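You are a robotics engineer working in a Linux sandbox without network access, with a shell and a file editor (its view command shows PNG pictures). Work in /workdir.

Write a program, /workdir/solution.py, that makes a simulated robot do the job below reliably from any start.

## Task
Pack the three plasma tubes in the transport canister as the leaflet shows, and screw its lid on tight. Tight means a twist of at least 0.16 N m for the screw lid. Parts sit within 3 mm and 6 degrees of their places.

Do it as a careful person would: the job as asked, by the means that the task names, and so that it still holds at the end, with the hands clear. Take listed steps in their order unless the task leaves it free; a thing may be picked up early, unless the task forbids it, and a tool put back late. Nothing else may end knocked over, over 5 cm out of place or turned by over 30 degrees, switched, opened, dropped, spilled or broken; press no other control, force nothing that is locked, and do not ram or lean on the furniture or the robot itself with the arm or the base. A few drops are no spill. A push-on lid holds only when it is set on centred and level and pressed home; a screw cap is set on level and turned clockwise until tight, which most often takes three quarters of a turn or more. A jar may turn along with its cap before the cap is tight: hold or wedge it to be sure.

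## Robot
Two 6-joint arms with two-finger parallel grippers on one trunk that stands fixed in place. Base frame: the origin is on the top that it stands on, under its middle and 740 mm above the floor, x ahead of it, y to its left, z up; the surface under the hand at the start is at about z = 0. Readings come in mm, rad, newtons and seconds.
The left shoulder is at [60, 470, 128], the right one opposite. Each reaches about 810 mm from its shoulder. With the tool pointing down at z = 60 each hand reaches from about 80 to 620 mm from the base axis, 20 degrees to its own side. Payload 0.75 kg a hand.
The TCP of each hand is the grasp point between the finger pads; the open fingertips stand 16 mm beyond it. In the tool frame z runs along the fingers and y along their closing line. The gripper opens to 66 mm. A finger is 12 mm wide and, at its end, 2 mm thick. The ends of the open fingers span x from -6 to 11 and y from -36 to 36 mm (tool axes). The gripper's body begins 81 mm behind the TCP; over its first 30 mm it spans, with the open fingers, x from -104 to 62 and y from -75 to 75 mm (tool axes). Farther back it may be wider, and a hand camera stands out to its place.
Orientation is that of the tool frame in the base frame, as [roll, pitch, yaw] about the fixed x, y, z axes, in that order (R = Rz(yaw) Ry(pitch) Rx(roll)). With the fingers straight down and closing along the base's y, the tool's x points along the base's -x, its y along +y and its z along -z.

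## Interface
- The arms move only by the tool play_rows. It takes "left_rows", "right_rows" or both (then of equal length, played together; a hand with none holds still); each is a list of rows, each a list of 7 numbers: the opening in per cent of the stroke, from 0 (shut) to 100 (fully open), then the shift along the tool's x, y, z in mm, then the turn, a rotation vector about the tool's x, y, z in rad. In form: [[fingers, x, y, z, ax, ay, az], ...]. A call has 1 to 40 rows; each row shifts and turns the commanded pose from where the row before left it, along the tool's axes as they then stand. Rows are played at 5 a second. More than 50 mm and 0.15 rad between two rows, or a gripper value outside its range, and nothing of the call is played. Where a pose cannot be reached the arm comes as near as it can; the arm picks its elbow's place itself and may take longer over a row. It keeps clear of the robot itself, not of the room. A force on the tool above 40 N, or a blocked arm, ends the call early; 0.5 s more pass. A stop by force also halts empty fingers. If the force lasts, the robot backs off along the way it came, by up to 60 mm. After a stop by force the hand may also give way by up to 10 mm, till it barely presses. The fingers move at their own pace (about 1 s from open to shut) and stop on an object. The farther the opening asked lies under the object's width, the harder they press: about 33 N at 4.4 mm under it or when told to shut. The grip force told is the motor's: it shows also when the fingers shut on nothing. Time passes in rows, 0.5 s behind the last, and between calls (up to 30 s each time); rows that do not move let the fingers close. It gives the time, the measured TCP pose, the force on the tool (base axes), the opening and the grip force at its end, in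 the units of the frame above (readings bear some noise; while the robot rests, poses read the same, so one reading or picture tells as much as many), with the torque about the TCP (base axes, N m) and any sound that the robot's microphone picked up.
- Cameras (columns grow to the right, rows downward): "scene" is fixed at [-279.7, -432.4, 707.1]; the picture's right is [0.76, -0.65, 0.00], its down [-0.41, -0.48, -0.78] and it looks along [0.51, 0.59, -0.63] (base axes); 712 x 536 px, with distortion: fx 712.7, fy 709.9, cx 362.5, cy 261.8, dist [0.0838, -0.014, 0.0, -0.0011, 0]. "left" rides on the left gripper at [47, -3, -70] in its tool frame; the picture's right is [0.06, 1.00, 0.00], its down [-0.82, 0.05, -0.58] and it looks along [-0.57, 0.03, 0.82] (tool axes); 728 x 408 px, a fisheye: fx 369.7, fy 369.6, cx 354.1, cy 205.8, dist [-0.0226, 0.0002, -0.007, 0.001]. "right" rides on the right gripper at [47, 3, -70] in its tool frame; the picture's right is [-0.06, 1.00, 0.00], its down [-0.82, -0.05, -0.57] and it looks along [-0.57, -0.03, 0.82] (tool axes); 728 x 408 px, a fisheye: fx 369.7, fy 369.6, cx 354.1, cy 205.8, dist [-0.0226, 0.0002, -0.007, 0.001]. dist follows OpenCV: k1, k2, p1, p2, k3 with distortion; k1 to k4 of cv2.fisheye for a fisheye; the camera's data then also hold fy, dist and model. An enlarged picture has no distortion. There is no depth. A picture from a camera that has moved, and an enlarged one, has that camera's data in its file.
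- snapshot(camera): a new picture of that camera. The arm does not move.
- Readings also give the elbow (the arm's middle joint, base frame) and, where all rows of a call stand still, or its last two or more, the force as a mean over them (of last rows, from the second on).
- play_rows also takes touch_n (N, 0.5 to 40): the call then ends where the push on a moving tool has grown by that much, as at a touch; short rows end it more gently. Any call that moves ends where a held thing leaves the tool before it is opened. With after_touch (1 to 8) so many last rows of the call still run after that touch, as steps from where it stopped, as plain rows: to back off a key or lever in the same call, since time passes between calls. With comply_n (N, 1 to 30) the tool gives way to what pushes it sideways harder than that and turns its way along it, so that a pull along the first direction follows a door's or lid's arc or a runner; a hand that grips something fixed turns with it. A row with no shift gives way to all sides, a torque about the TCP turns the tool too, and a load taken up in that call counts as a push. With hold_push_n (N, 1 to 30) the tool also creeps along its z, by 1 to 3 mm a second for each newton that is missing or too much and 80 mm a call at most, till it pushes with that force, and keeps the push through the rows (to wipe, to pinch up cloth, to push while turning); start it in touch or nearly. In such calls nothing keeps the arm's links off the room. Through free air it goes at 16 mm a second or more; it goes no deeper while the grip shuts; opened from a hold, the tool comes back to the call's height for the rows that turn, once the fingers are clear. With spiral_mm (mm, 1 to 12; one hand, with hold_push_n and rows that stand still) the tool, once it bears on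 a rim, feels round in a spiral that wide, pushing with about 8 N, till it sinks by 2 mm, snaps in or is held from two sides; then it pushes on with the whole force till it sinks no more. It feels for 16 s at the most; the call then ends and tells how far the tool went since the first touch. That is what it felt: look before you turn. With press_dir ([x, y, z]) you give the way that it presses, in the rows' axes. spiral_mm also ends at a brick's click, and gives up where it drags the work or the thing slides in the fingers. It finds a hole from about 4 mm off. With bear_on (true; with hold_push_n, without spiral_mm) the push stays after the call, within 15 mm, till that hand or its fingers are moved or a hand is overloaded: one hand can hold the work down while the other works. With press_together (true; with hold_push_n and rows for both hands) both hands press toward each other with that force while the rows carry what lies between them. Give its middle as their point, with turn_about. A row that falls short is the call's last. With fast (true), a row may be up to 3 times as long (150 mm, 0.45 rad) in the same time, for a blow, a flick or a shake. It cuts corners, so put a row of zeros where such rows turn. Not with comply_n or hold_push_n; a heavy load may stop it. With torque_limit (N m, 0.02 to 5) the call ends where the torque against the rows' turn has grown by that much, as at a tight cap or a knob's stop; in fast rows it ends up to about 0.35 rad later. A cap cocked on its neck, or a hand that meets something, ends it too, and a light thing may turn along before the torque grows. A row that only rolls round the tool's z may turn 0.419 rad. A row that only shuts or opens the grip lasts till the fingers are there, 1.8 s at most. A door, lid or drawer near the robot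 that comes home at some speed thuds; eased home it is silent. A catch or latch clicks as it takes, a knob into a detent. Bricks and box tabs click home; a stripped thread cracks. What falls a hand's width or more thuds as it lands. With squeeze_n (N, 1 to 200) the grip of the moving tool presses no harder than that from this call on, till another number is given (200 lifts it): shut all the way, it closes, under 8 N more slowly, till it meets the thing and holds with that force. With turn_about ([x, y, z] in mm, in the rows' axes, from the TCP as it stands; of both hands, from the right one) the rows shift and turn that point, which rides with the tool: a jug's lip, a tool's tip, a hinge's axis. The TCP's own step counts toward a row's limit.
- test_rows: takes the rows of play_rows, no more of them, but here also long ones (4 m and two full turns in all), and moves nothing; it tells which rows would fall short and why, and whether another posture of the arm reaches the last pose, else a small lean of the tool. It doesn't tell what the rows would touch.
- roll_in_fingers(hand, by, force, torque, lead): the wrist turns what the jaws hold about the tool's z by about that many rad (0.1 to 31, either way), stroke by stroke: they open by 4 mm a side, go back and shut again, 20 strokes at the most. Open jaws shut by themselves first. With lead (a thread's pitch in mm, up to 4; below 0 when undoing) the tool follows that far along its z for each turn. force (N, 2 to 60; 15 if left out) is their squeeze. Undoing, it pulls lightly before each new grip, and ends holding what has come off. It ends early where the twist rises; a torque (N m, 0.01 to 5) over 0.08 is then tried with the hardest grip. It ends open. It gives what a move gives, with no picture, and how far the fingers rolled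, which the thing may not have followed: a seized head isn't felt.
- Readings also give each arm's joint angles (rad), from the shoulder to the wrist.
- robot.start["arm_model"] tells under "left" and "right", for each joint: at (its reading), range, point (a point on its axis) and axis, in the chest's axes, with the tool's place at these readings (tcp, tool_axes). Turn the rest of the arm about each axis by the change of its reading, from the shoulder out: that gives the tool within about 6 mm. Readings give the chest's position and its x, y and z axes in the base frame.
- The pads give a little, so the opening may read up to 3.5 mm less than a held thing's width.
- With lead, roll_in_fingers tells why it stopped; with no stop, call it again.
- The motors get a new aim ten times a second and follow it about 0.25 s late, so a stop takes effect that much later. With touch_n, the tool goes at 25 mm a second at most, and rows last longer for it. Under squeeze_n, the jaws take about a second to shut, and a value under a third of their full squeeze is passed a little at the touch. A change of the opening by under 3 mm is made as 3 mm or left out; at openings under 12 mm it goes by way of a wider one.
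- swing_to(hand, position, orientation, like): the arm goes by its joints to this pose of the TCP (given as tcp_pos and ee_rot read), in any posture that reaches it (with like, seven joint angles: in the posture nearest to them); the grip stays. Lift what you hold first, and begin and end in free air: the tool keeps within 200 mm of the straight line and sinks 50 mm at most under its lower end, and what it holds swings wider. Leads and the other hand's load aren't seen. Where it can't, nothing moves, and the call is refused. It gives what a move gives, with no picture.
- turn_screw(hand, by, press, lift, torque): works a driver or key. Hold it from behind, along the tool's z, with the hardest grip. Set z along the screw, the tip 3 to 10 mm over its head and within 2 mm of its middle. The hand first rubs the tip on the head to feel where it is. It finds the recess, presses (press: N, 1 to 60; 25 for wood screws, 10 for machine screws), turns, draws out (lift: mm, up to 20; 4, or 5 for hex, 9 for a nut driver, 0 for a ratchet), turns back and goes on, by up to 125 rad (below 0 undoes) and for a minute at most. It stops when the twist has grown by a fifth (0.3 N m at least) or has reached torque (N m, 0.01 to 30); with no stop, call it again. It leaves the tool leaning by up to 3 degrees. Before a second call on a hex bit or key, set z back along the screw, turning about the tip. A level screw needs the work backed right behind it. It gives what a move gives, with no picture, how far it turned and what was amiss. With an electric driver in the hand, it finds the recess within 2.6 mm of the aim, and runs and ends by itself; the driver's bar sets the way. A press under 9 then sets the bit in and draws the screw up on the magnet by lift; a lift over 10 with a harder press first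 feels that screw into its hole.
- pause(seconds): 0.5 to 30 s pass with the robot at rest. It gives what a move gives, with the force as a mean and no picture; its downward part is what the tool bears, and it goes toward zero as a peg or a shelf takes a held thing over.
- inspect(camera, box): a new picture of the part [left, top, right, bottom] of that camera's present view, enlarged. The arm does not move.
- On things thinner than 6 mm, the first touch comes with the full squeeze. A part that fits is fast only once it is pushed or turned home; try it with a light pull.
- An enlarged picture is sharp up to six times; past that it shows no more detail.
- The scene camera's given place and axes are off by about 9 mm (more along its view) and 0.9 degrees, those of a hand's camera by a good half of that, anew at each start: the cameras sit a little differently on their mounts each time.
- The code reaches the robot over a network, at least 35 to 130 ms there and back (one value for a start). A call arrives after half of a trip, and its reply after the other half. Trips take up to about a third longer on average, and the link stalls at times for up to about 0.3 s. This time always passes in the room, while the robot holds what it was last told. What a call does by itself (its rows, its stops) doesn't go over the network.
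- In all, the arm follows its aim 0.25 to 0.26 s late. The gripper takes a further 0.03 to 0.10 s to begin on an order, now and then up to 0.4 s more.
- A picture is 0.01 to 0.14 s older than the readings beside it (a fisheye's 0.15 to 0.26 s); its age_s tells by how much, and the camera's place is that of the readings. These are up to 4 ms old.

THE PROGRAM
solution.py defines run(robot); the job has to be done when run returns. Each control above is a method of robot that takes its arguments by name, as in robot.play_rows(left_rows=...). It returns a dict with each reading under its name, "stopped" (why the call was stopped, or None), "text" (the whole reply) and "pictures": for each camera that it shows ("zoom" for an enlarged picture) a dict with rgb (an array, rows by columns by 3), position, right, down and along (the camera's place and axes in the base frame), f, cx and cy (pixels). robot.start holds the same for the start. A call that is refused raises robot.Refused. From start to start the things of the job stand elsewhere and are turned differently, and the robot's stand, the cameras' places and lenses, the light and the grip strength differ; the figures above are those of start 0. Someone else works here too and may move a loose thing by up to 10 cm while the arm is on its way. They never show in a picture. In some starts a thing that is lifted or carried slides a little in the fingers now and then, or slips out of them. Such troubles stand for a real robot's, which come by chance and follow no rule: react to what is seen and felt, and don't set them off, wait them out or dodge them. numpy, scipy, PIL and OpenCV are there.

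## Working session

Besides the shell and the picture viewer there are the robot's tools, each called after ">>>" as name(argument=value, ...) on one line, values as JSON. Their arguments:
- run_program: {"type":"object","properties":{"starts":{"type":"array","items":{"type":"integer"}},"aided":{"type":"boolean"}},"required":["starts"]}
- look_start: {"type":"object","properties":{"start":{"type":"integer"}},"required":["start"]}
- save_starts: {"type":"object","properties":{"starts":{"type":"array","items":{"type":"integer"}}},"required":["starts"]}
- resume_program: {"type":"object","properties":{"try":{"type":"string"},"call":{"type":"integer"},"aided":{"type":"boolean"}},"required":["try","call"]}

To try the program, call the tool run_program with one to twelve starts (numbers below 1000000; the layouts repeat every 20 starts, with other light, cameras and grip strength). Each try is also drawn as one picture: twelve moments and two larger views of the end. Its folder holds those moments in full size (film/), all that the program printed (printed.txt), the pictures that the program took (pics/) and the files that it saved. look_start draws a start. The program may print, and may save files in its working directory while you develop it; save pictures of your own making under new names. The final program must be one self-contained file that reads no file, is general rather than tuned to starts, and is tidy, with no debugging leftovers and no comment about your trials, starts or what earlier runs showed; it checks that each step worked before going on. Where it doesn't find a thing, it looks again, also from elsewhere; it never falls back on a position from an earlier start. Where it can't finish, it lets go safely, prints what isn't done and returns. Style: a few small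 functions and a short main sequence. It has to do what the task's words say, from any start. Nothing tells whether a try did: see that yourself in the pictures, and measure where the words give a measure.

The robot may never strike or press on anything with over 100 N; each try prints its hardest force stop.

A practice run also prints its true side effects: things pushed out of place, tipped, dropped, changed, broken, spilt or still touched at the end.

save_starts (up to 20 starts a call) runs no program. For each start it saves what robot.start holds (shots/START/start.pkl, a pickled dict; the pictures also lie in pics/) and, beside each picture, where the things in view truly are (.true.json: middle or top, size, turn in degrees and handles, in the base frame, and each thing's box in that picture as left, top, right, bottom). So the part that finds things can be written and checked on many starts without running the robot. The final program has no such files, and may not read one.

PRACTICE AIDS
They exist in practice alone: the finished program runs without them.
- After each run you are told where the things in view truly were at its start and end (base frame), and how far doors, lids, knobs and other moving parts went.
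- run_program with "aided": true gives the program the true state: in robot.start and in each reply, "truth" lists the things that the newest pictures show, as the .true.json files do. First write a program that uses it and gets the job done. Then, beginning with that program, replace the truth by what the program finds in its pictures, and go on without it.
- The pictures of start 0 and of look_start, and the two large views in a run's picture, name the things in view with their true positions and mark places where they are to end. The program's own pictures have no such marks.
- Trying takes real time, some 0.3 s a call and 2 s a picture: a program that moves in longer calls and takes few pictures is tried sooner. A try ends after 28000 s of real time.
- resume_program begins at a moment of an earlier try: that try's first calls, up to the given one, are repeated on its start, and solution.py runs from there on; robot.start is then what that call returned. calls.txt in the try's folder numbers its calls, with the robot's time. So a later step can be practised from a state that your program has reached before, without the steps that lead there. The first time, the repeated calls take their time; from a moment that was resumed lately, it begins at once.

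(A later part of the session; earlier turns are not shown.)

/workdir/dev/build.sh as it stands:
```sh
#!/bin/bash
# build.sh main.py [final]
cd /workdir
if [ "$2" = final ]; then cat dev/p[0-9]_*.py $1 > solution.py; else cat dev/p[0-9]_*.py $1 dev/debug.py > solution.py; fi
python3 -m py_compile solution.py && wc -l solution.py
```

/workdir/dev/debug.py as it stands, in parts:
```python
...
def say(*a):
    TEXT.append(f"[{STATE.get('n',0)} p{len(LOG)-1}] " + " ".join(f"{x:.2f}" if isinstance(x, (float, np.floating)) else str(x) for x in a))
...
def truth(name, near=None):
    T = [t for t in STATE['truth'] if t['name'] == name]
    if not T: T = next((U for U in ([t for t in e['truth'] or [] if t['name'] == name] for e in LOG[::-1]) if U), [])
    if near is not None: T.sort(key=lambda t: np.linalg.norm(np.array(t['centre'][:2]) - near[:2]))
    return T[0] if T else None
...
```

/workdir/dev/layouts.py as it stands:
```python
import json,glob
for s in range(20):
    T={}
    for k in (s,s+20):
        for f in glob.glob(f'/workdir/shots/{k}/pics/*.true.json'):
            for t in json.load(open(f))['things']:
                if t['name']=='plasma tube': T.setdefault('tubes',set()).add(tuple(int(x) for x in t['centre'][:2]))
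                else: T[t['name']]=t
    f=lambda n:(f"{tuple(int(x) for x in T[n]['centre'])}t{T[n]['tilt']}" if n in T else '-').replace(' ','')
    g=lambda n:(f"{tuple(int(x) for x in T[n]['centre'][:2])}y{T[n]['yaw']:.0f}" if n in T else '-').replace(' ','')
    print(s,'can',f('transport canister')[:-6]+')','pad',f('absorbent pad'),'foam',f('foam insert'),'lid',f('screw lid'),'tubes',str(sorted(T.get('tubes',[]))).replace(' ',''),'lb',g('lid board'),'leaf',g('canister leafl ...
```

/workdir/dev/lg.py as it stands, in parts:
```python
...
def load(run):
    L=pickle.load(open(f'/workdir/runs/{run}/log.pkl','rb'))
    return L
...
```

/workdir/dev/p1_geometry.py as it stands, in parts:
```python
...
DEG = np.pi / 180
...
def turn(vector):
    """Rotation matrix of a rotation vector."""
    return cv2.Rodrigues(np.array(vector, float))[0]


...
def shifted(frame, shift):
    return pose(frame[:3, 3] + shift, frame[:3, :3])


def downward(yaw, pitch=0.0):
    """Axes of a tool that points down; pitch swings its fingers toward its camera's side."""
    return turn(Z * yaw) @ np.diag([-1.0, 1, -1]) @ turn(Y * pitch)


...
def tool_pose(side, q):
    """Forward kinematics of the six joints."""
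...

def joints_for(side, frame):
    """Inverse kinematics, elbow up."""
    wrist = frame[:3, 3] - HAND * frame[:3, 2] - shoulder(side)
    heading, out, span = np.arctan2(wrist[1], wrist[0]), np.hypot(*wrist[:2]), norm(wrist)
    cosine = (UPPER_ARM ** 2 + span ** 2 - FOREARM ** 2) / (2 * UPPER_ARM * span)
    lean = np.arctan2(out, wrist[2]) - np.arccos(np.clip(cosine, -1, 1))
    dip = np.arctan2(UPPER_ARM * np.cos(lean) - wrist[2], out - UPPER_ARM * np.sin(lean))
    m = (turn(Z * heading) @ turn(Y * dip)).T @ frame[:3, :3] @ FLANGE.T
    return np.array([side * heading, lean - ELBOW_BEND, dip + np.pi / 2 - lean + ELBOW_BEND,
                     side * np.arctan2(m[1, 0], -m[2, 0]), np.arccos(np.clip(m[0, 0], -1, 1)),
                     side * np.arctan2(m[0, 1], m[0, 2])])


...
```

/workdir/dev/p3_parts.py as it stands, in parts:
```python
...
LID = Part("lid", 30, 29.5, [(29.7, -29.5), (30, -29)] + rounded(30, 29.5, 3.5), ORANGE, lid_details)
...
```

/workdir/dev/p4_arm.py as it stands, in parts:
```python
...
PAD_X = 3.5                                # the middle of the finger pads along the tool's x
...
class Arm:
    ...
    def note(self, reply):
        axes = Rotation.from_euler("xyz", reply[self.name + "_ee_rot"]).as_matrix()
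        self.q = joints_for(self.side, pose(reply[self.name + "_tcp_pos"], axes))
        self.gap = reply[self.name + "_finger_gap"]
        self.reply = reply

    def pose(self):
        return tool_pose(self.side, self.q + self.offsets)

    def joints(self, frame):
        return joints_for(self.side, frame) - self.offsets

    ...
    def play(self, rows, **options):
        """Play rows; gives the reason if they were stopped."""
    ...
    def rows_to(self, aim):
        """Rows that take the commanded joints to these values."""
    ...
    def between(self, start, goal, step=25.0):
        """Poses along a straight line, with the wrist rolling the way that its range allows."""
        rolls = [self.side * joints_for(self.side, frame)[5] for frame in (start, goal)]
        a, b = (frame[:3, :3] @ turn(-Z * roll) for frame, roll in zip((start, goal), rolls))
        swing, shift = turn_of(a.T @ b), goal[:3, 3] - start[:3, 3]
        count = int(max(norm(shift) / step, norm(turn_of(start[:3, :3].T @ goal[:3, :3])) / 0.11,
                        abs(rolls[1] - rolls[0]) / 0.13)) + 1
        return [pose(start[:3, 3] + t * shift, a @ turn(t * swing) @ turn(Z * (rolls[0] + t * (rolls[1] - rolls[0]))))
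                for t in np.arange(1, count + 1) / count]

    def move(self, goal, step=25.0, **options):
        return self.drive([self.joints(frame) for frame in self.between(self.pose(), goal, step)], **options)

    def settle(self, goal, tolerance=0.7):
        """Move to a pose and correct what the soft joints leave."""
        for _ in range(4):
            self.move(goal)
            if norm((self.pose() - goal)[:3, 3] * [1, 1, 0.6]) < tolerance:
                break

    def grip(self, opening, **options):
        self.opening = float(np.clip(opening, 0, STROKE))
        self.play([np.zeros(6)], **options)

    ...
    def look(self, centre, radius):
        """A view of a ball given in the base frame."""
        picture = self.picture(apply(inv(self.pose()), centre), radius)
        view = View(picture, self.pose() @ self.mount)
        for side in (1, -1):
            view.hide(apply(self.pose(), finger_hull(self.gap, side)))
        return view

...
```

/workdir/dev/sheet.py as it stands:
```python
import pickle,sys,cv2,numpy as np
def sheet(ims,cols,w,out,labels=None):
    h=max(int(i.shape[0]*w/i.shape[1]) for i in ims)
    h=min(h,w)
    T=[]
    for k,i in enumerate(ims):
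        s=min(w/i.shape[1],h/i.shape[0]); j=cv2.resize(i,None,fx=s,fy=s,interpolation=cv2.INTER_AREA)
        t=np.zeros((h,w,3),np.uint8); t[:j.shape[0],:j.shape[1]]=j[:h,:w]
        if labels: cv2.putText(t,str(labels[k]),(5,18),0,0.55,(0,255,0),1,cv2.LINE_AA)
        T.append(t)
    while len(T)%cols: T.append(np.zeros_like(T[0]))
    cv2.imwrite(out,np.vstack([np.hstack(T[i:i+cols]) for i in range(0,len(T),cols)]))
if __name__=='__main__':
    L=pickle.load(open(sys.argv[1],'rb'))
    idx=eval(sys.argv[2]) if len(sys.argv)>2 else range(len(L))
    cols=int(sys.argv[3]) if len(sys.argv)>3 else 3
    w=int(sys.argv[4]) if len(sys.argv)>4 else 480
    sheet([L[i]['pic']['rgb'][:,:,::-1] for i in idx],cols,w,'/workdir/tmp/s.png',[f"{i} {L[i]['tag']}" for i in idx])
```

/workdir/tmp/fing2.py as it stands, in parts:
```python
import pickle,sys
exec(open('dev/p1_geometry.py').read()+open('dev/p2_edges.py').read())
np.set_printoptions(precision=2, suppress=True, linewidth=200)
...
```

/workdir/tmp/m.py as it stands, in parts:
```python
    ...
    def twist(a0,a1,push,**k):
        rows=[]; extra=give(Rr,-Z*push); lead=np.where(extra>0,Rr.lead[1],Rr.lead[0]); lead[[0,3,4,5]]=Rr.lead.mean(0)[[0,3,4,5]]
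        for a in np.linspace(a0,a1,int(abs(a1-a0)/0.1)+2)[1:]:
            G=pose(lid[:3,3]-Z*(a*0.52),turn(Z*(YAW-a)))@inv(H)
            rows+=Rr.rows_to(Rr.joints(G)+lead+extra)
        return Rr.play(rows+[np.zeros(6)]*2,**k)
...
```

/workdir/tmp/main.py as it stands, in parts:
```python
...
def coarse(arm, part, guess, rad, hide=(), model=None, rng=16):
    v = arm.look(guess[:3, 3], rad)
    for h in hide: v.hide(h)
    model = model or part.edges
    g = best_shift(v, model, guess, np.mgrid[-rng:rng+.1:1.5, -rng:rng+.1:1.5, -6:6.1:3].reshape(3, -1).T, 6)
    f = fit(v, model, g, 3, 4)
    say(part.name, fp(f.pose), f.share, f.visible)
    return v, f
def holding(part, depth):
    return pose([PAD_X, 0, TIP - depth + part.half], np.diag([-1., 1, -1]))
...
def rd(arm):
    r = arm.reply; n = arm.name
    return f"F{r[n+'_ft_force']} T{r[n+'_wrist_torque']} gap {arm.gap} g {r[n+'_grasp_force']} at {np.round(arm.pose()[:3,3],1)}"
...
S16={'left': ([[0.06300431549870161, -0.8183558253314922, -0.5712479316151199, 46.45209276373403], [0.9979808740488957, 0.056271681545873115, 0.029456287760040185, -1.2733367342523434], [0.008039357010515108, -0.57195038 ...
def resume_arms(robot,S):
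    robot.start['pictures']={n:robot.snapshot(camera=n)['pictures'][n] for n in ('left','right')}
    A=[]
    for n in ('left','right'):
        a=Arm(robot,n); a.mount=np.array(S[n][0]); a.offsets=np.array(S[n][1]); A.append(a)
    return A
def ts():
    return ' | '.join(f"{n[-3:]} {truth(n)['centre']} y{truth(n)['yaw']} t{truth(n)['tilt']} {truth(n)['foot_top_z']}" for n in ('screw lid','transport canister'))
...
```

```bash
cd /workdir; cat runs/018_start16/say.txt | cut -c1-260
```

```text
[9 p2] lid [145.9  11.4  79.2] ax[-0.009 -0.005  1.   ] 0.85 1.00
[11 p2] at [ 0.415 -0.106 -1.173]
[13 p3] gripped F[-0.6, -8.7, 1.9] T[0.21, -0.17, 0.01] gap 58.5 g 31.5 at [143.4   9.   97.2] lid [142.0, 13.0, 81.0] y-25.0 t0 [52.0, 111.0] | ter [143.0, 13.0, 31.0] y-96.0 t0 [0.0, 62.0]
[13 p3] MARK
[14 p3] pressed F[1.5, 9.3, 22.9] T[-0.1, -0.21, 0.01] gap 58.5 g 31.4 at [143.5   8.9  97. ]
[16 p4] 0.25 -2.21 10 F[-1.6, -5.8, 13.5] T[0.56, -0.24, 0.04] gap 58.5 g 31.1 at [143.2   8.8  97. ] lid [142.0, 13.0, 81.0] y-39.0 t0 [52.0, 111.0] | ter [142.0, 13.0, 31.0] y-97.0 t0 [0.0, 62.0]
[18 p5] 0.50 -1.96 6 F[-1.8, -9.0, 13.6] T[0.53, -0.19, 0.01] gap 58.5 g 30.9 at [142.8   9.3  96.8] lid [142.0, 12.0, 81.0] y-53.0 t0 [51.0, 111.0] | ter [142.0, 12.0, 31.0] y-97.0 t0 [0.0, 62.0]
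[20 p6] 0.75 -1.71 5 F[-1.2, -6.8, 15.5] T[0.34, 0.01, 0.05] gap 58.5 g 30.9 at [142.4   9.8  96.8] lid [142.0, 12.0, 81.0] y-67.0 t0 [51.0, 110.0] | ter [142.0, 12.0, 31.0] y-98.0 t0 [0.0, 62.0]
[22 p7] 1.00 -1.45 1 F[1.1, 1.9, 19.3] T[0.01, 0.07, 0.06] gap 58.5 g 31.2 at [142.4  10.4  96.6] lid [142.0, 12.0, 81.0] y-82.0 t0 [51.0, 110.0] | ter [142.0, 12.0, 31.0] y-98.0 t0 [0.0, 62.0]
[24 p8] 1.25 -1.21 10 F[-2.5, -10.1, 14.8] T[0.54, -0.21, 0.06] gap 58.5 g 30.6 at [142.7  11.1  96.6] lid [142.0, 12.0, 81.0] y-96.0 t0 [51.0, 110.0] | ter [142.0, 12.0, 31.0] y-99.0 t0 [0.0, 62.0]
[26 p9] 1.50 -0.96 5 F[-0.4, -10.7, 14.2] T[0.39, -0.06, 0.06] gap 58.5 g 31.0 at [143.2  11.2  96.5] lid [142.0, 11.0, 81.0] y-110.0 t0 [51.0, 110.0] | ter [142.0, 11.0, 31.0] y-99.0 t0 [0.0, 62.0]
[28 p10] 1.75 -0.71 1 F[-0.4, -5.0, 17.2] T[0.06, -0.13, 0.12] gap 58.5 g 31.3 at [143.6  11.9  96.1] lid [142.0, 11.0, 80.0] y-125.0 t0 [51.0, 110.0] | ter [142.0, 11.0, 31.0] y-99.0 t0 [0.0, 62.0]
[30 p11] 2.00 -0.46 8 F[-0.8, -7.7, 15.7] T[-0.05, -0.16, 0.09] gap 58.5 g 31.6 at [144.1  12.1  96. ] lid [142.0, 11.0, 80.0] y-139.0 t0 [51.0, 110.0] | ter [142.0, 11.0, 31.0] y-100.0 t0 [0.0, 62.0]
[32 p12] 2.25 -0.21 7 F[-0.9, -5.7, 16.5] T[-0.09, -0.12, 0.08] gap 58.5 g 30.8 at [145.   12.3  96.1] lid [142.0, 11.0, 80.0] y-153.0 t0 [51.0, 110.0] | ter [142.0, 11.0, 31.0] y-100.0 t0 [0.0, 62.0]
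[34 p13] 2.50 0.03 11 F[0.0, 3.0, 20.2] T[-0.24, 0.0, 0.07] gap 58.5 g 31.0 at [145.6  12.4  95.9] lid [142.0, 11.0, 80.0] y-167.0 t0 [50.0, 110.0] | ter [142.0, 11.0, 31.0] y-100.0 t0 [0.0, 62.0]
[36 p14] 2.75 0.28 12 F[-2.3, -12.1, 14.0] T[0.38, 0.04, 0.04] gap 58.5 g 31.1 at [146.1  11.9  95.8] lid [142.0, 11.0, 80.0] y178.0 t0 [50.0, 110.0] | ter [142.0, 11.0, 31.0] y-101.0 t0 [0.0, 62.0]
[38 p15] 3.00 0.53 2 F[1.3, 4.2, 21.4] T[-0.32, 0.24, 0.06] gap 58.5 g 31.0 at [146.6  11.9  95.6] lid [141.0, 12.0, 80.0] y164.0 t0 [50.0, 110.0] | ter [142.0, 11.0, 31.0] y-101.0 t0 [0.0, 62.0]
[40 p16] 3.25 0.78 7 F[-2.6, -9.7, 13.9] T[0.56, -0.03, 0.06] gap 58.5 g 31.1 at [147.1  11.9  95.7] lid [141.0, 12.0, 80.0] y150.0 t1 [50.0, 110.0] | ter [141.0, 12.0, 31.0] y-102.0 t0 [0.0, 62.0]
[42 p17] 3.50 1.03 6 F[1.8, 11.8, 20.9] T[-0.14, 0.34, 0.04] gap 58.5 g 31.4 at [147.7  11.2  95.1] lid [141.0, 12.0, 80.0] y135.0 t0 [50.0, 109.0] | ter [141.0, 12.0, 31.0] y-102.0 t0 [0.0, 62.0]
[44 p18] 3.75 1.27 11 F[-1.4, -1.1, 15.7] T[0.59, 0.01, 0.11] gap 58.5 g 30.7 at [147.8  10.5  95. ] lid [141.0, 12.0, 80.0] y121.0 t0 [50.0, 109.0] | ter [141.0, 12.0, 31.0] y-103.0 t0 [0.0, 62.0]
[46 p19] 4.00 1.52 8 F[-0.1, 1.1, 17.4] T[0.38, -0.02, 0.15] gap 58.5 g 30.9 at [146.9   9.9  95.3] lid [140.0, 12.0, 79.0] y107.0 t0 [50.0, 109.0] | ter [140.0, 12.0, 31.0] y-114.0 t0 [0.0, 62.0]
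[48 p20] 4.25 1.77 13 F[-0.8, 1.5, 18.4] T[0.37, -0.03, 0.13] gap 58.5 g 30.7 at [146.3   9.3  95. ] lid [140.0, 12.0, 79.0] y93.0 t0 [50.0, 109.0] | ter [140.0, 12.0, 31.0] y-128.0 t0 [0.0, 62.0]
[50 p21] 4.50 2.02 10 F[-0.4, 3.3, 18.6] T[0.4, -0.07, 0.13] gap 58.5 g 30.8 at [146.2   9.3  94.9] lid [140.0, 13.0, 79.0] y78.0 t0 [50.0, 109.0] | ter [140.0, 13.0, 31.0] y-142.0 t0 [0.0, 62.0]
[52 p22] 4.75 2.27 14 F[0.9, 7.6, 18.7] T[0.13, -0.03, 0.1] gap 58.5 g 31.0 at [145.9   8.8  94.8] lid [140.0, 13.0, 79.0] y64.0 t0 [50.0, 109.0] | ter [140.0, 13.0, 31.0] y-156.0 t0 [0.0, 62.0]
[54 p23] 5.00 2.52 13 F[0.0, 3.7, 21.4] T[0.01, 0.0, 0.14] gap 58.5 g 31.2 at [145.8   8.4  94.8] lid [141.0, 13.0, 79.0] y50.0 t0 [50.0, 109.0] | ter [141.0, 13.0, 31.0] y-171.0 t0 [0.0, 62.0]
[56 p24] 5.25 2.77 14 F[1.4, 10.9, 22.3] T[-0.16, 0.09, 0.14] gap 58.5 g 30.8 at [145.7   7.6  95. ] lid [141.0, 13.0, 79.0] y35.0 t0 [50.0, 109.0] | ter [141.0, 13.0, 31.0] y176.0 t0 [0.0, 62.0]
[58 p25] 5.50 3.02 14 F[1.6, 3.5, 19.4] T[0.13, 0.04, 0.08] gap 58.5 g 30.8 at [145.4   7.1  95. ] lid [142.0, 12.0, 79.0] y21.0 t0 [50.0, 109.0] | ter [142.0, 12.0, 31.0] y161.0 t0 [0.0, 62.0]
```

```bash
cd /workdir
ls runs/018_start16/film runs/011_start16/pics | head -40; cat tmp/h.py | head -50
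```

```text
runs/011_start16/pics:
000_left.json
000_left.png
000_right.json
000_right.png
000_scene.json
000_scene.png
004_zoom.json
004_zoom.png
005_zoom.json
005_zoom.png
006_zoom.json
006_zoom.png
007_zoom.json
007_zoom.png
010_zoom.json
010_zoom.png
014_zoom.json
014_zoom.png
018_zoom.json
018_zoom.png
021_zoom.json
021_zoom.png
025_zoom.json
025_zoom.png
032_zoom.json
032_zoom.png
036_zoom.json
036_zoom.png
040_zoom.json
040_zoom.png
044_zoom.json
044_zoom.png
048_zoom.json
048_zoom.png
053_zoom.json
053_zoom.png
064_zoom.json
064_zoom.png
065_zoom.json
import sys,pickle; sys.path.insert(0,'dev')
from vis0 import *; from kin0 import *
from sheet import sheet
L=pickle.load(open('runs/008_start14/log.pkl','rb'))
def gam(im): return (255*(im[:,:,::-1]/255.)**0.45).astype(np.uint8)
ims=[]
for l in L[-2:]:
    p=l['pic']; im=gam(p['rgb']).copy(); t,R=campose(p)
    tp=np.array(l['read']['left_tcp_pos']);TR=Rot.from_euler('xyz',l['read']['left_ee_rot']).as_matrix()
    ax=0 if l is L[-1] else 1
    for a in range(-120,121,20):
        for z in range(-220,21,20):
            P=np.zeros(3);P[ax]=a;P[2]=z
            u=proj(p,((tp+TR@P-t)@R)[None])[0]
            cv2.circle(im,tuple(int(x) for x in u),3 if (a%100==0 and z%100==0) else 1,(0,0,255) if a<=0 else (0,255,255),-1)
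    ims.append(im)
a=np.hstack(ims)
b=np.hstack([cv2.resize(gam(L[i]['pic']['rgb']),(712,712))[:520] for i in (0,2)])
cv2.imwrite('tmp/s.png',np.vstack([a,b]))
print({k:v for k,v in L[0]['pic'].items() if k in('f','cx','cy')})
```

View /workdir/runs/018_start16/film.png

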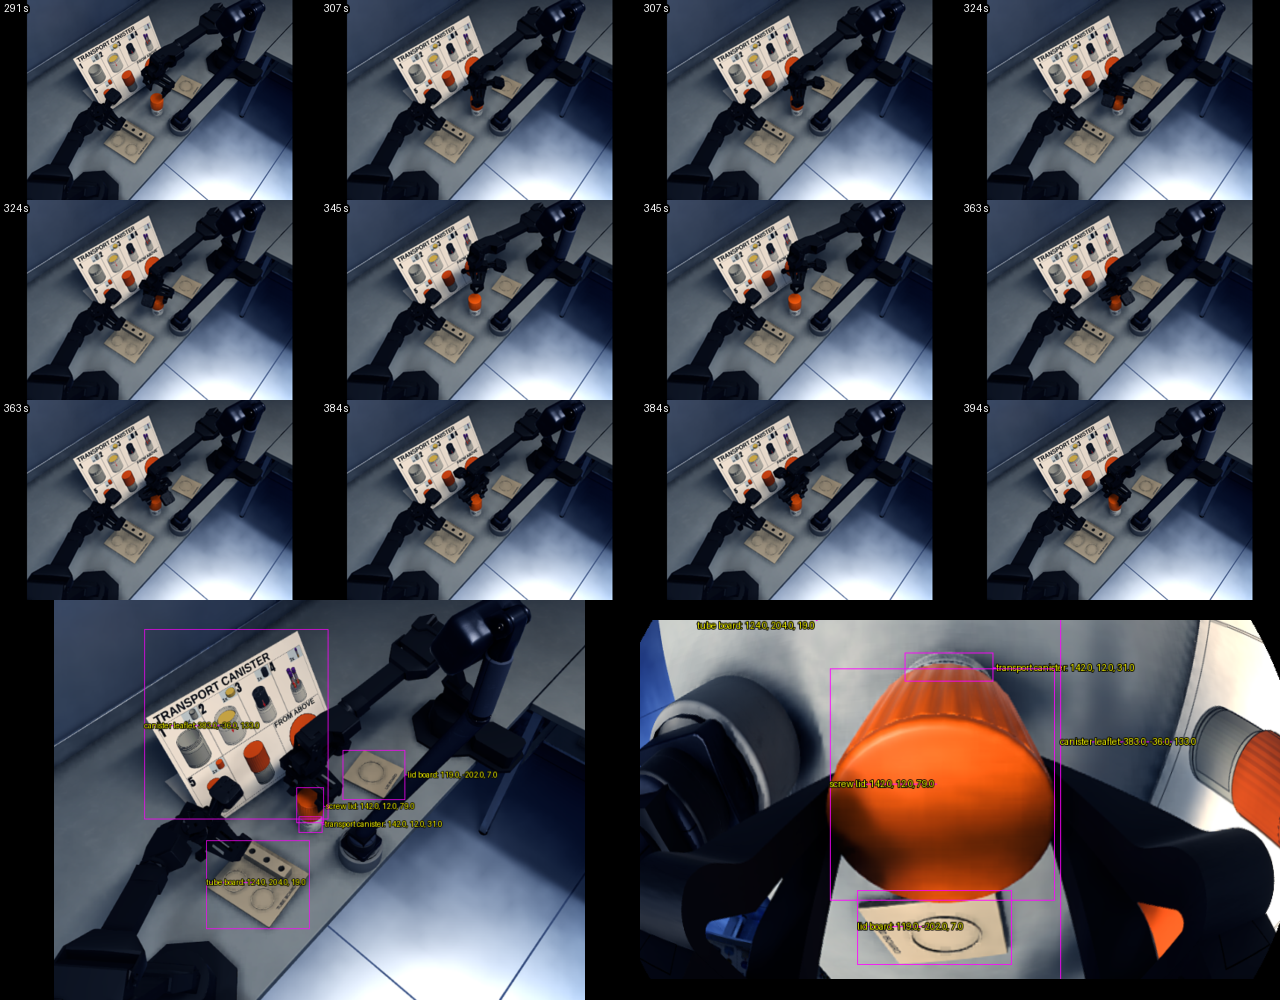

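```bash
cd /workdir; python3 tmp/h.py
```

```text
{'f': 684.1, 'cx': 348.9, 'cy': 389.7}
```

View /workdir/tmp/s.png

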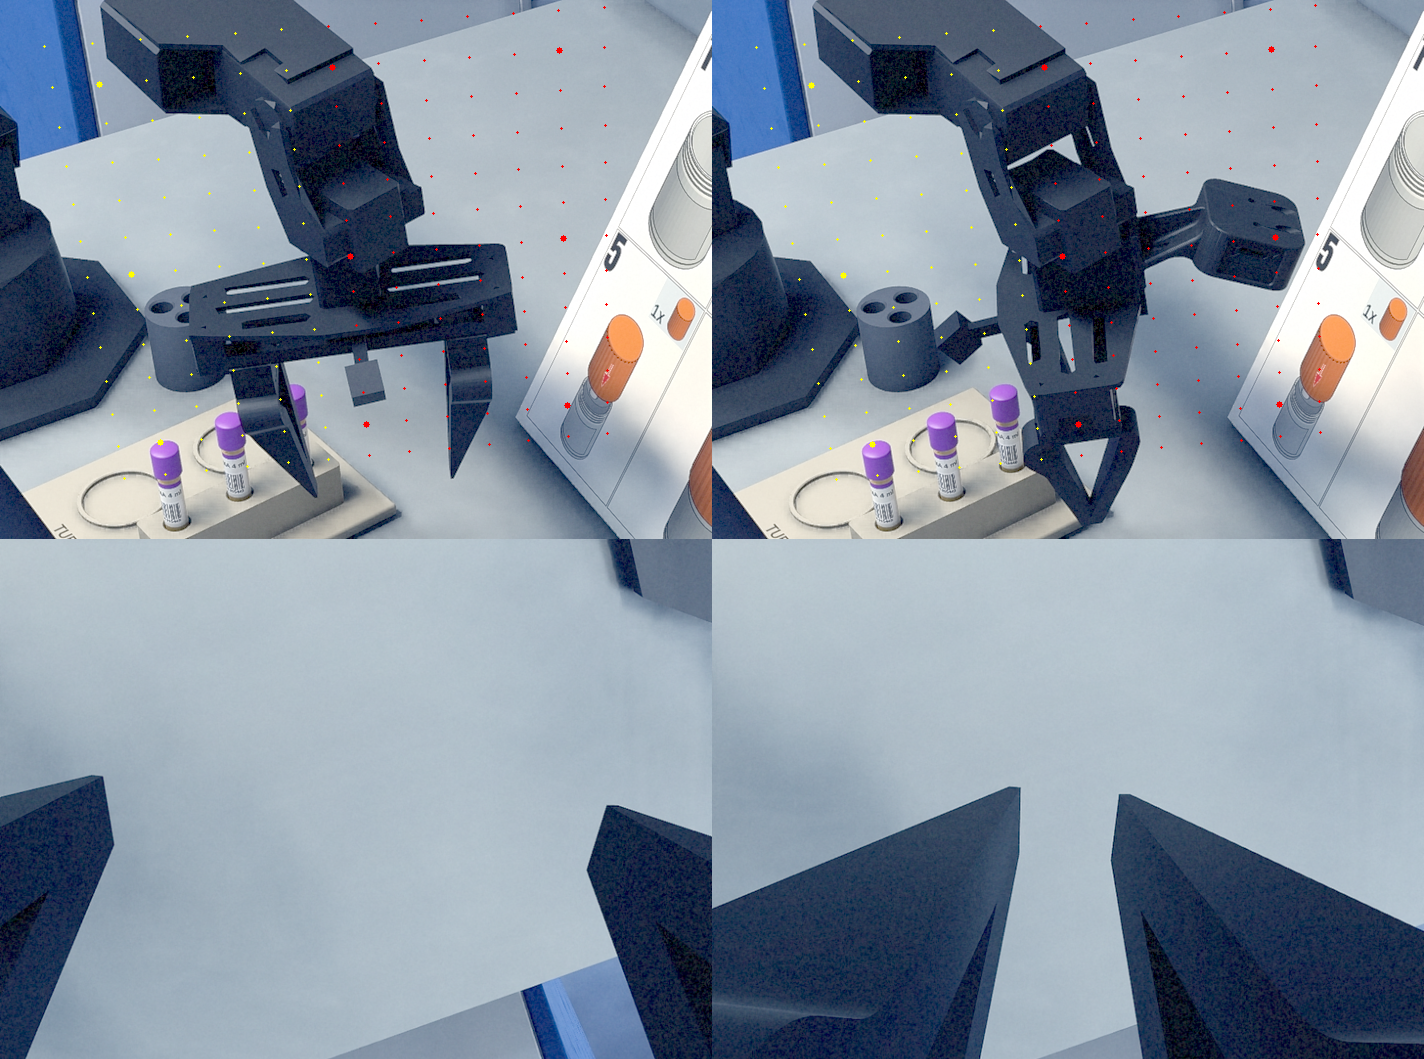

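```bash
cd /workdir; python3 - <<'EOF'
import pickle,numpy as np
s=pickle.load(open('shots/16/start.pkl','rb'))
for j in s['arm_model']['right']['joints'] if 'joints' in s['arm_model']['right'] else [s['arm_model']['right']]: print(j)
EOF
python3 dev/layouts.py
```

```text
{'at': [0.96691, 0.6805, 0.0, 0.53285, 0.00087, 1.94308, 0.96587], 'range': [[-3.05433, 3.05433], [-1.81514, 1.22173], [0.0, 0.0], [0.03491, 3.10669], [-3.05433, 3.05433], [-1.8326, 2.19911], [-3.05433, 3.05433]], 'point': [[60.0, -470.0, -48.0], [60.0, -470.0, 0.0], [60.0, -470.0, 0.0], [193.5, -276.5, 195.7], [299.9, -122.3, 265.7], [353.1, -45.2, 300.7], [352.1, -46.4, 196.0]], 'axis': [[0.0, 0.0, 1.0], [-0.8231, 0.5679, 0.0], [0.0, 0.0, 0.0], [-0.8231, 0.5679, 0.0], [0.532, 0.7711, 0.3499], [-0.8233, 0.5676, 0.0008], [-0.009, -0.0117, -0.9999]], 'slides': [False, False, False, False, False, False, False], 'tcp': [351.3, -47.6, 101.0], 'tool_axes': [[-1.0, -0.0005, 0.0083], [-0.0006, 0.9999, -0.0117], [-0.0082, -0.0117, -0.9999]]}
0 can (179,17) pad (112,249,18)t0 foam (262,267,25)t0 lid (245,-232,30)t180 tubes [(110,179),(150,178),(190,177)] lb (142,-187)y-99 leaf (429,-20)y-111
1 can (171,-18) pad (112,268,18)t0 foam (234,326,25)t0 lid (130,-248,41)t4 tubes [(105,199),(145,195),(185,192)] lb (126,-206)y-117 leaf (383,17)y-93
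2 can (101,-89) pad (43,230,18)t0 foam (175,271,30)t16 lid (131,-206,34)t10 tubes [(88,131),(88,132),(128,134),(168,136)] lb (51,-278)y-78 leaf (355,-152)y-84
3 can (117,-16) pad (20,264,18)t0 foam (203,276,30)t16 lid (160,-145,38)t21 tubes [(63,170),(103,170),(143,170)] lb - leaf (399,15)y-106
4 can (138,3) pad (25,285,15)t19 foam (229,280,25)t0 lid (57,-234,41)t8 tubes [(40,155),(80,149),(119,143)] lb (51,-180)y-56 leaf (368,79)y-90
5 can (112,-29) pad (55,135,15)t21 foam (173,279,25)t0 lid (78,-293,37)t17 tubes [(112,108),(151,104),(191,100)] lb (29,-246)y-81 leaf (380,60)y-91
6 can (126,-59) pad (21,148,18)t0 foam (176,287,30)t14 lid (93,-288,37)t16 tubes [(75,129),(76,129),(114,138),(153,148)] lb (146,-245)y-94 leaf (390,-60)y-102
7 can (150,-119) pad (67,121,18)t0 foam (247,203,25)t0 lid (94,-244,35)t12 tubes [(108,73),(148,72),(188,70)] lb (161,-302)y-96 leaf (413,-137)y-104
8 can (162,31) pad (141,259,17)t27 foam (274,290,25)t0 lid (167,-134,30)t90 tubes [(64,152),(103,144),(142,136)] lb (146,-223)y-95 leaf (452,-41)y-77
9 can (193,-27) pad (131,274,16)t25 foam (206,262,32)t23 lid (97,-212,35)t12 tubes [(55,168),(94,159),(133,149)] lb (180,-197)y-118 leaf (411,51)y-80
10 can (184,5) pad (77,278,18)t0 foam (258,293,25)t0 lid (173,-202,36)t13 tubes [(113,170),(153,170),(193,170)] lb (98,-176)y-75 leaf (401,-26)y-96
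11 can (88,46) pad (3,279,18)t0 foam (189,349,30)t14 lid (66,-110,41)t4 tubes [(50,220),(90,220),(130,220)] lb - leaf (355,-45)y-84
12 can (202,-77) pad (63,179,18)t0 foam (255,224,25)t0 lid (171,-190,42)t4 tubes [(110,120),(150,120),(190,119)] lb (186,-225)y-108 leaf (447,-103)y-85
13 can (170,76) pad (165,334,17)t28 foam (242,364,30)t16 lid (142,-159,38)t19 tubes [(163,212),(202,220),(241,227)] lb (203,-122)y-70 leaf -
14 can (146,59) pad (33,186,17)t27 foam (168,372,25)t0 lid (54,-89,37)t16 tubes [(87,193),(127,197),(167,201)] lb - leaf -
15 can (143,-28) pad (67,139,15)t21 foam (229,290,32)t21 lid (247,-176,30)t90 tubes [(128,165),(168,164),(208,162)] lb (151,-171)y-88 leaf (438,-18)y-80
16 can (140,2) pad (85,229,18)t0 foam (269,235,25)t0 lid (89,-220,41)t0 tubes [(95,160),(135,165),(174,171)] lb (114,-198)y-76 leaf (383,-36)y-96
17 can (207,-105) pad (120,122,18)t0 foam (212,204,30)t16 lid (100,-273,37)t16 tubes [(132,53),(172,60),(211,67)] lb (176,-276)y-104 leaf (387,-147)y-87
18 can (146,54) pad (106,338,17)t30 foam (208,324,30)t14 lid (103,-133,41)t6 tubes [(63,220),(103,220),(143,220)] lb - leaf -
19 can (134,26) pad (7,259,16)t25 foam (200,306,25)t0 lid (49,-191,35)t11 tubes [(63,170),(103,170),(143,170)] lb - leaf (370,83)y-95
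```

```bash
cd /workdir; python3 - <<'EOF'
import re
p='dev/p1_geometry.py'; s=open(p).read()
s=s.replace('''def joints_for(side, frame):
    """Inverse kinematics, elbow up."""''','''def joints_for(side, frame, bend=1):
    """Inverse kinematics, with the elbow up and the wrist bent down (1) or up (-1)."""''')
s=s.replace('''side * np.arctan2(m[1, 0], -m[2, 0]), np.arccos(np.clip(m[0, 0], -1, 1)),
                     side * np.arctan2(m[0, 1], m[0, 2])])''','''side * np.arctan2(bend * m[1, 0], -bend * m[2, 0]), bend * np.arccos(np.clip(m[0, 0], -1, 1)),
                     side * np.arctan2(bend * m[0, 1], bend * m[0, 2])])''')
open(p,'w').write(s)
p='dev/p4_arm.py'; s=open(p).read()
s=s.replace('''        self.q = joints_for(self.side, pose(reply[self.name + "_tcp_pos"], axes))
''','''        self.bend = 1 if reply[self.name + "_joint angles"][5] > 0 else -1
        self.q = joints_for(self.side, pose(reply[self.name + "_tcp_pos"], axes), self.bend)
''')
s=s.replace("return joints_for(self.side, frame) - self.offsets","return joints_for(self.side, frame, self.bend) - self.offsets")
s=s.replace("self.side * joints_for(self.side, frame)[5]","self.side * self.joints(frame)[5]")
open(p,'w').write(s)
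EOF
cat > tmp/m.py <<'EOF'
def swing(arm,q):
    T=tool_pose(arm.side,q)
    r=arm.robot.swing_to(hand=arm.name,position=[float(x) for x in T[:3,3]],orientation=[float(x) for x in Rotation.from_matrix(T[:3,:3]).as_euler('xyz')],like=[float(x) for x in np.insert(q,2,0)])
    arm.note(r); arm.aim=q.copy(); say('swing',arm.q-q,r[arm.name+'_joint angles'])
def run(robot):
    L,Rr=resume_arms(robot,S16)
    Rr.play([[0,0,-3,0,0,0]]); say(rd(Rr)); Rr.play([[0,0,-3,0,0,0]]); say(rd(Rr)); Rr.grip(66); Rr.play([[0,0,-20,0,0,0]]*4); 
    L.look(np.array([125,0,70]),70); say(ts())
    c=np.array([145.,10,0]); hr=np.arctan2(c[1]+470,c[0]-60)
    swing(Rr,Rr.joints(pose([130,-150,190],downward(hr))))
    e=28*DEG; R_=downward(hr,e-np.pi/2)
    G=lambda c,back: pose(c+Z*30-R_[:,2]*(9+back)-R_[:,0]*PAD_X,R_)
    Rr.bend=-1; q=Rr.joints(shifted(G(c,40),Z*80)); say(q)
    swing(Rr,q)
    Rr.move(shifted(G(c,50),Z*30)); say(Rr.q)
    v,f=coarse(Rr,LID,pose(c+Z*78),60,rng=12); c=f.pose[:3,3]-Z*79.3
    Rr.move(G(c,50)); 
    v,f=coarse(Rr,LID,pose(c+Z*79.3),60,rng=8); c=f.pose[:3,3]-Z*79.3
    Rr.settle(G(c,40)); Rr.move(G(c,0),step=8); Rr.settle(G(c,0)); say('at',Rr.pose()[:3,3]-G(c,0)[:3,3],Rr.q)
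    L.look(np.array([125,-30,70]),140)
    Rr.grip(0,squeeze_n=200); L.look(np.array([125,-30,70]),140); say('held',rd(Rr),ts())
    swing(L,L.joints(pose([150,120,200],downward(hr-np.pi))))
    H=holding(LID,14); cl=np.array([132.,10,78])
    g=lambda a=0: pose(cl,turn(Z*(hr-np.pi-a)))@inv(H)
    L.move(shifted(g(),Z*70)); L.move(shifted(g(),Z*40))
    v,f=coarse(L,LID,pose(cl),52,rng=16); cl=f.pose[:3,3]
    L.settle(shifted(g(-0.1),Z*24)); L.move(g(-0.1),step=8); say('at',L.pose()[:3,3]-g(-0.1)[:3,3])
    L.grip(0,squeeze_n=200); say(rd(L))
    def shot():
        robot.inspect(camera='scene',box=[200,150,520,450]); say(ts())
    shot(); say('MARK')
    for k in range(12):
        q=L.aim.copy(); q[5]+=0.03*L.side
        s=L.play(L.rows_to(q)+[np.zeros(6)]*3); Rr.look(c+Z*60,70)
        say(k,int(1000*L.q[5]),int(1000*(L.aim[5]-L.q[5])),rd(L),ts(),'R',L.reply['right_wrist_torque'])
        if s: break
    shot()
EOF
cat dev/t_base.py tmp/m.py > tmp/main.py; dev/build.sh tmp/main.py; tail -1 runs/018_start16/calls.txt
```

```text
646 solution.py
350 394.0 s inspect
```

>>> resume_program(try="018_start16", call=350, aided=true)

```text
start 16: the program ran to its end; ended at 445 s after 58 calls; force stops 0; side effects: tc can is still touched; tc lid is still touched; picture: runs/019_start16/film.png
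truly, at the start (base frame, mm): transport canister middle [140.0, 2.0, 31.0], turned -104.0 degrees; absorbent pad middle [85.0, 229.0, 18.0], turned -82.0 degrees; foam insert middle [269.0, 235.0, 25.0], turned -66.0 degrees; plasma tube middle [95.0, 160.0, 51.0], turned -82.0 degrees; plasma tube middle [135.0, 165.0, 51.0], turned -82.0 degrees; plasma tube middle [174.0, 171.0, 51.0], turned -82.0 degrees; screw lid middle [89.0, -220.0, 41.0], turned -30.0 degrees; canister leaflet middle [383.0, -36.0, 133.0], turned -96.0 degrees; tube board middle [124.0, 204.0, 19.0], turned -82.0 degrees; lid board middle [114.0, -198.0, 7.0], turned -76.0 degrees
truly, at the end (base frame, mm): transport canister middle [145.0, 14.0, 31.0], turned 160.0 degrees; screw lid middle [145.0, 14.0, 80.0], turned 4.0 degrees; tube board middle [124.0, 204.0, 19.0], turned -82.0 degrees; lid board middle [119.0, -202.0, 7.0], turned -81.0 degrees; canister leaflet middle [383.0, -36.0, 133.0], turned -96.0 degrees
```

```bash
cd /workdir; cat runs/019_start16/say.txt | cut -c1-300; python3 dev/lg.py 019_start16 "[2,3,4,5,6,7,8,9,12,20,21]" 4 400
```

```text
[3 p1] F[-0.1, -3.7, 1.1] T[0.38, 0.01, 0.02] gap 66.0 g 0.1 at [145.1   2.8  79.4]
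[4 p1] F[0.6, -3.5, -0.1] T[0.41, 0.03, -0.04] gap 66.0 g 0.1 at [144.8   1.7  79.2]
[7 p2] lid [142.0, 12.0, 80.0] y21.0 t0 [50.0, 109.0] | ter [142.0, 12.0, 31.0] y161.0 t0 [0.0, 62.0]
[8 p2] swing [ 0.003  0.033 -0.005 -0.     0.007  0.006] [1.358, -0.065, 0.0, 1.803, 0.019, 1.438, 0.009]
[8 p2] [ 1.396 -0.045  2.344  0.021 -0.24   0.044]
[9 p2] swing [-0.003  0.001 -0.003  0.     0.015  0.001] [1.391, -0.044, 0.0, 2.34, 0.012, -0.225, 0.051]
[10 p2] [ 1.4    0.067  2.425  0.018 -0.422  0.046]
[11 p3] lid [144.9   8.5  78.8] ax[ 0.004 -0.005  1.   ] 0.95 1.00
[13 p4] lid [145.3   9.5  79.9] ax[ 0.004 -0.037  0.999] 0.74 1.00
[19 p4] at [ 0.469 -0.052 -0.365] [ 1.393  0.333  2.28   0.017 -0.55   0.049]
[22 p6] held F[-0.2, -5.8, 5.0] T[-0.23, 0.08, 0.04] gap 52.0 g 30.9 at [146.4   3.1  37.2] lid [144.0, 12.0, 80.0] y20.0 t0 [50.0, 109.0] | ter [144.0, 12.0, 31.0] y161.0 t0 [0.0, 62.0]
[23 p6] swing [-0.003 -0.004  0.023  0.001 -0.011 -0.007] [1.316, 0.009, 0.0, 1.662, -0.073, 1.475, -0.424]
[26 p7] lid [131.1   8.7  77.3] ax[0.002 0.    1.   ] 0.85 1.00
[31 p7] at [-0.37  -0.741  0.514]
[32 p7] F[-1.3, 10.7, -0.4] T[-0.47, -0.04, -0.05] gap 58.5 g 31.2 at [130.6   4.8 108.3]
[33 p8] lid [144.0, 13.0, 80.0] y20.0 t0 [50.0, 109.0] | ter [144.0, 13.0, 31.0] y161.0 t0 [0.0, 62.0]
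[33 p8] MARK
[35 p9] 0 -231 -19 F[-0.7, 7.8, 0.8] T[-0.44, 0.0, 0.3] gap 58.5 g 30.8 at [130.5   4.9 108.2] lid [144.0, 13.0, 80.0] y20.0 t0 [50.0, 109.0] | ter [144.0, 14.0, 31.0] y161.0 t0 [0.0, 62.0] R [-0.19, -0.05, -0.18]
[37 p10] 1 -256 -24 F[-1.2, 6.9, 1.0] T[-0.35, 0.02, 0.32] gap 58.5 g 31.2 at [130.5   4.9 108.2] lid [144.0, 14.0, 80.0] y18.0 t0 [50.0, 109.0] | ter [144.0, 14.0, 31.0] y161.0 t0 [0.0, 62.0] R [-0.19, -0.1, -0.2]
[39 p11] 2 -283 -27 F[-1.5, 9.3, -0.1] T[-0.4, 0.01, 0.33] gap 58.5 g 30.6 at [130.5   5.  108.2] lid [144.0, 14.0, 80.0] y17.0 t0 [50.0, 109.0] | ter [144.0, 14.0, 31.0] y161.0 t0 [0.0, 62.0] R [-0.17, -0.09, -0.23]
[41 p12] 3 -312 -28 F[2.0, -3.5, 8.1] T[0.24, 0.35, 0.47] gap 58.5 g 31.3 at [130.4   5.  108.1] lid [144.0, 14.0, 80.0] y15.0 t0 [50.0, 109.0] | ter [144.0, 14.0, 31.0] y161.0 t0 [0.0, 62.0] R [-0.11, -0.1, -0.31]
[43 p13] 4 -336 -34 F[1.2, -3.1, 8.7] T[0.32, 0.38, 0.49] gap 58.5 g 31.3 at [130.4   5.  108. ] lid [144.0, 14.0, 80.0] y14.0 t0 [50.0, 109.0] | ter [144.0, 14.0, 31.0] y161.0 t0 [0.0, 62.0] R [-0.15, -0.14, -0.35]
[45 p14] 5 -365 -35 F[-1.0, 8.3, 1.9] T[-0.37, 0.06, 0.44] gap 58.5 g 31.4 at [130.4   5.1 108.1] lid [144.0, 14.0, 80.0] y12.0 t0 [50.0, 109.0] | ter [144.0, 14.0, 31.0] y161.0 t0 [0.0, 62.0] R [-0.2, -0.09, -0.31]
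[47 p15] 6 -403 -27 F[1.0, -4.5, 7.9] T[0.42, 0.07, 0.46] gap 58.5 g 31.1 at [130.4   5.2 108. ] lid [144.0, 14.0, 79.0] y10.0 t0 [50.0, 109.0] | ter [144.0, 14.0, 31.0] y161.0 t0 [0.0, 62.0] R [-0.13, -0.07, -0.29]
[49 p16] 7 -427 -33 F[1.3, -3.9, 9.7] T[0.33, 0.3, 0.5] gap 58.5 g 30.6 at [130.4   5.2 108. ] lid [144.0, 14.0, 79.0] y9.0 t0 [50.0, 109.0] | ter [144.0, 14.0, 31.0] y161.0 t0 [0.0, 62.0] R [-0.15, -0.14, -0.36]
[51 p17] 8 -456 -33 F[0.3, -2.0, 7.1] T[0.16, 0.3, 0.5] gap 58.5 g 30.5 at [130.4   5.2 108. ] lid [145.0, 14.0, 79.0] y7.0 t0 [50.0, 109.0] | ter [145.0, 14.0, 31.0] y161.0 t0 [0.0, 62.0] R [-0.16, -0.12, -0.39]
[53 p18] 9 -484 -36 F[0.3, -1.4, 7.2] T[0.17, 0.32, 0.52] gap 58.5 g 30.7 at [130.3   5.2 107.9] lid [145.0, 14.0, 79.0] y5.0 t0 [50.0, 109.0] | ter [145.0, 14.0, 31.0] y161.0 t0 [0.0, 62.0] R [-0.14, -0.13, -0.37]
[55 p19] 10 -510 -40 F[1.6, -3.8, 8.8] T[0.33, 0.39, 0.6] gap 58.5 g 30.8 at [130.3   5.3 107.9] lid [145.0, 14.0, 79.0] y4.0 t0 [50.0, 109.0] | ter [145.0, 14.0, 31.0] y161.0 t0 [0.0, 62.0] R [-0.11, -0.19, -0.46]
[57 p20] 11 -520 -60 F[-1.9, 8.7, -0.2] T[-0.35, 0.0, 0.83] gap 58.5 g 30.7 at [130.7   5.6 107.9] lid [145.0, 14.0, 80.0] y4.0 t0 [50.0, 109.0] | ter [145.0, 14.0, 31.0] y160.0 t0 [0.0, 62.0] R [-0.2, -0.28, -0.68]
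[58 p21] lid [145.0, 14.0, 80.0] y4.0 t0 [50.0, 109.0] | ter [145.0, 14.0, 31.0] y160.0 t0 [0.0, 62.0]
```

View /workdir/tmp/s.png

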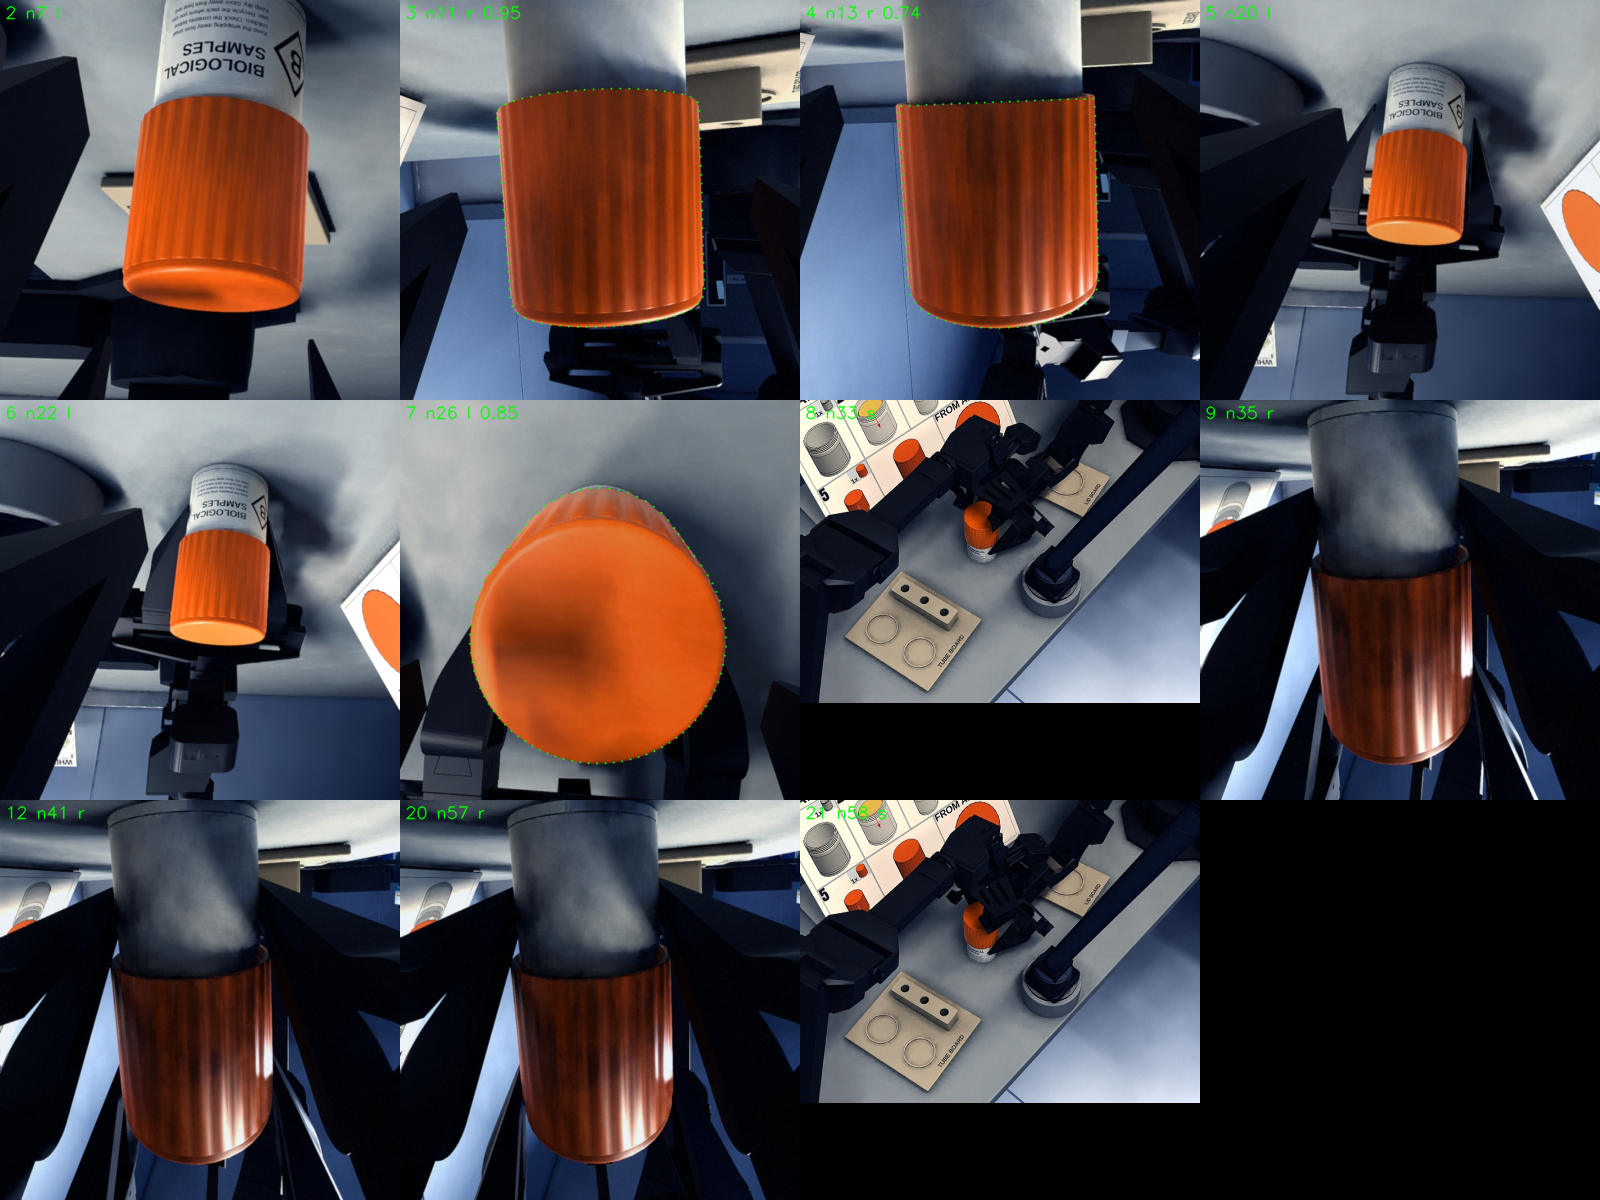

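```bash
cd /workdir; python3 - <<'EOF'
s=open('tmp/m.py').read()
s=s[:s.index("    for k in range(12):")]+'''    q0=L.aim.copy(); T0=None
    for stroke in range(7):
        for k in range(7):
            q=L.aim.copy(); q[5]+=0.035*L.side
            s=L.play(L.rows_to(q)+[np.zeros(6)]*8); Rr.look(c+Z*60,70)
            d=(truth('screw lid')['yaw']-truth('transport canister')['yaw'])%360
            say(stroke,int(1000*L.q[5]),int(1000*(L.aim[5]-L.q[5])),'d',d,'Tz',L.reply['left_wrist_torque'][2],'R',L.reply['right_wrist_torque'][2],L.reply['left_ft_force'],truth('screw lid')['centre'])
            if s: return
        q=L.aim.copy(); q[5]=L.q[5]; L.play(L.rows_to(q)); L.grip(66); L.play(L.rows_to(q0)+[np.zeros(6)]); L.grip(0); say('regrip',rd(L),ts())
    say(truth('screw lid'))
'''
s=s.replace("g(-0.1)","g(-0.14)")
open('tmp/m.py','w').write(s)
EOF
cat dev/t_base.py tmp/m.py > tmp/main.py; dev/build.sh tmp/main.py
```

```text
650 solution.py
```

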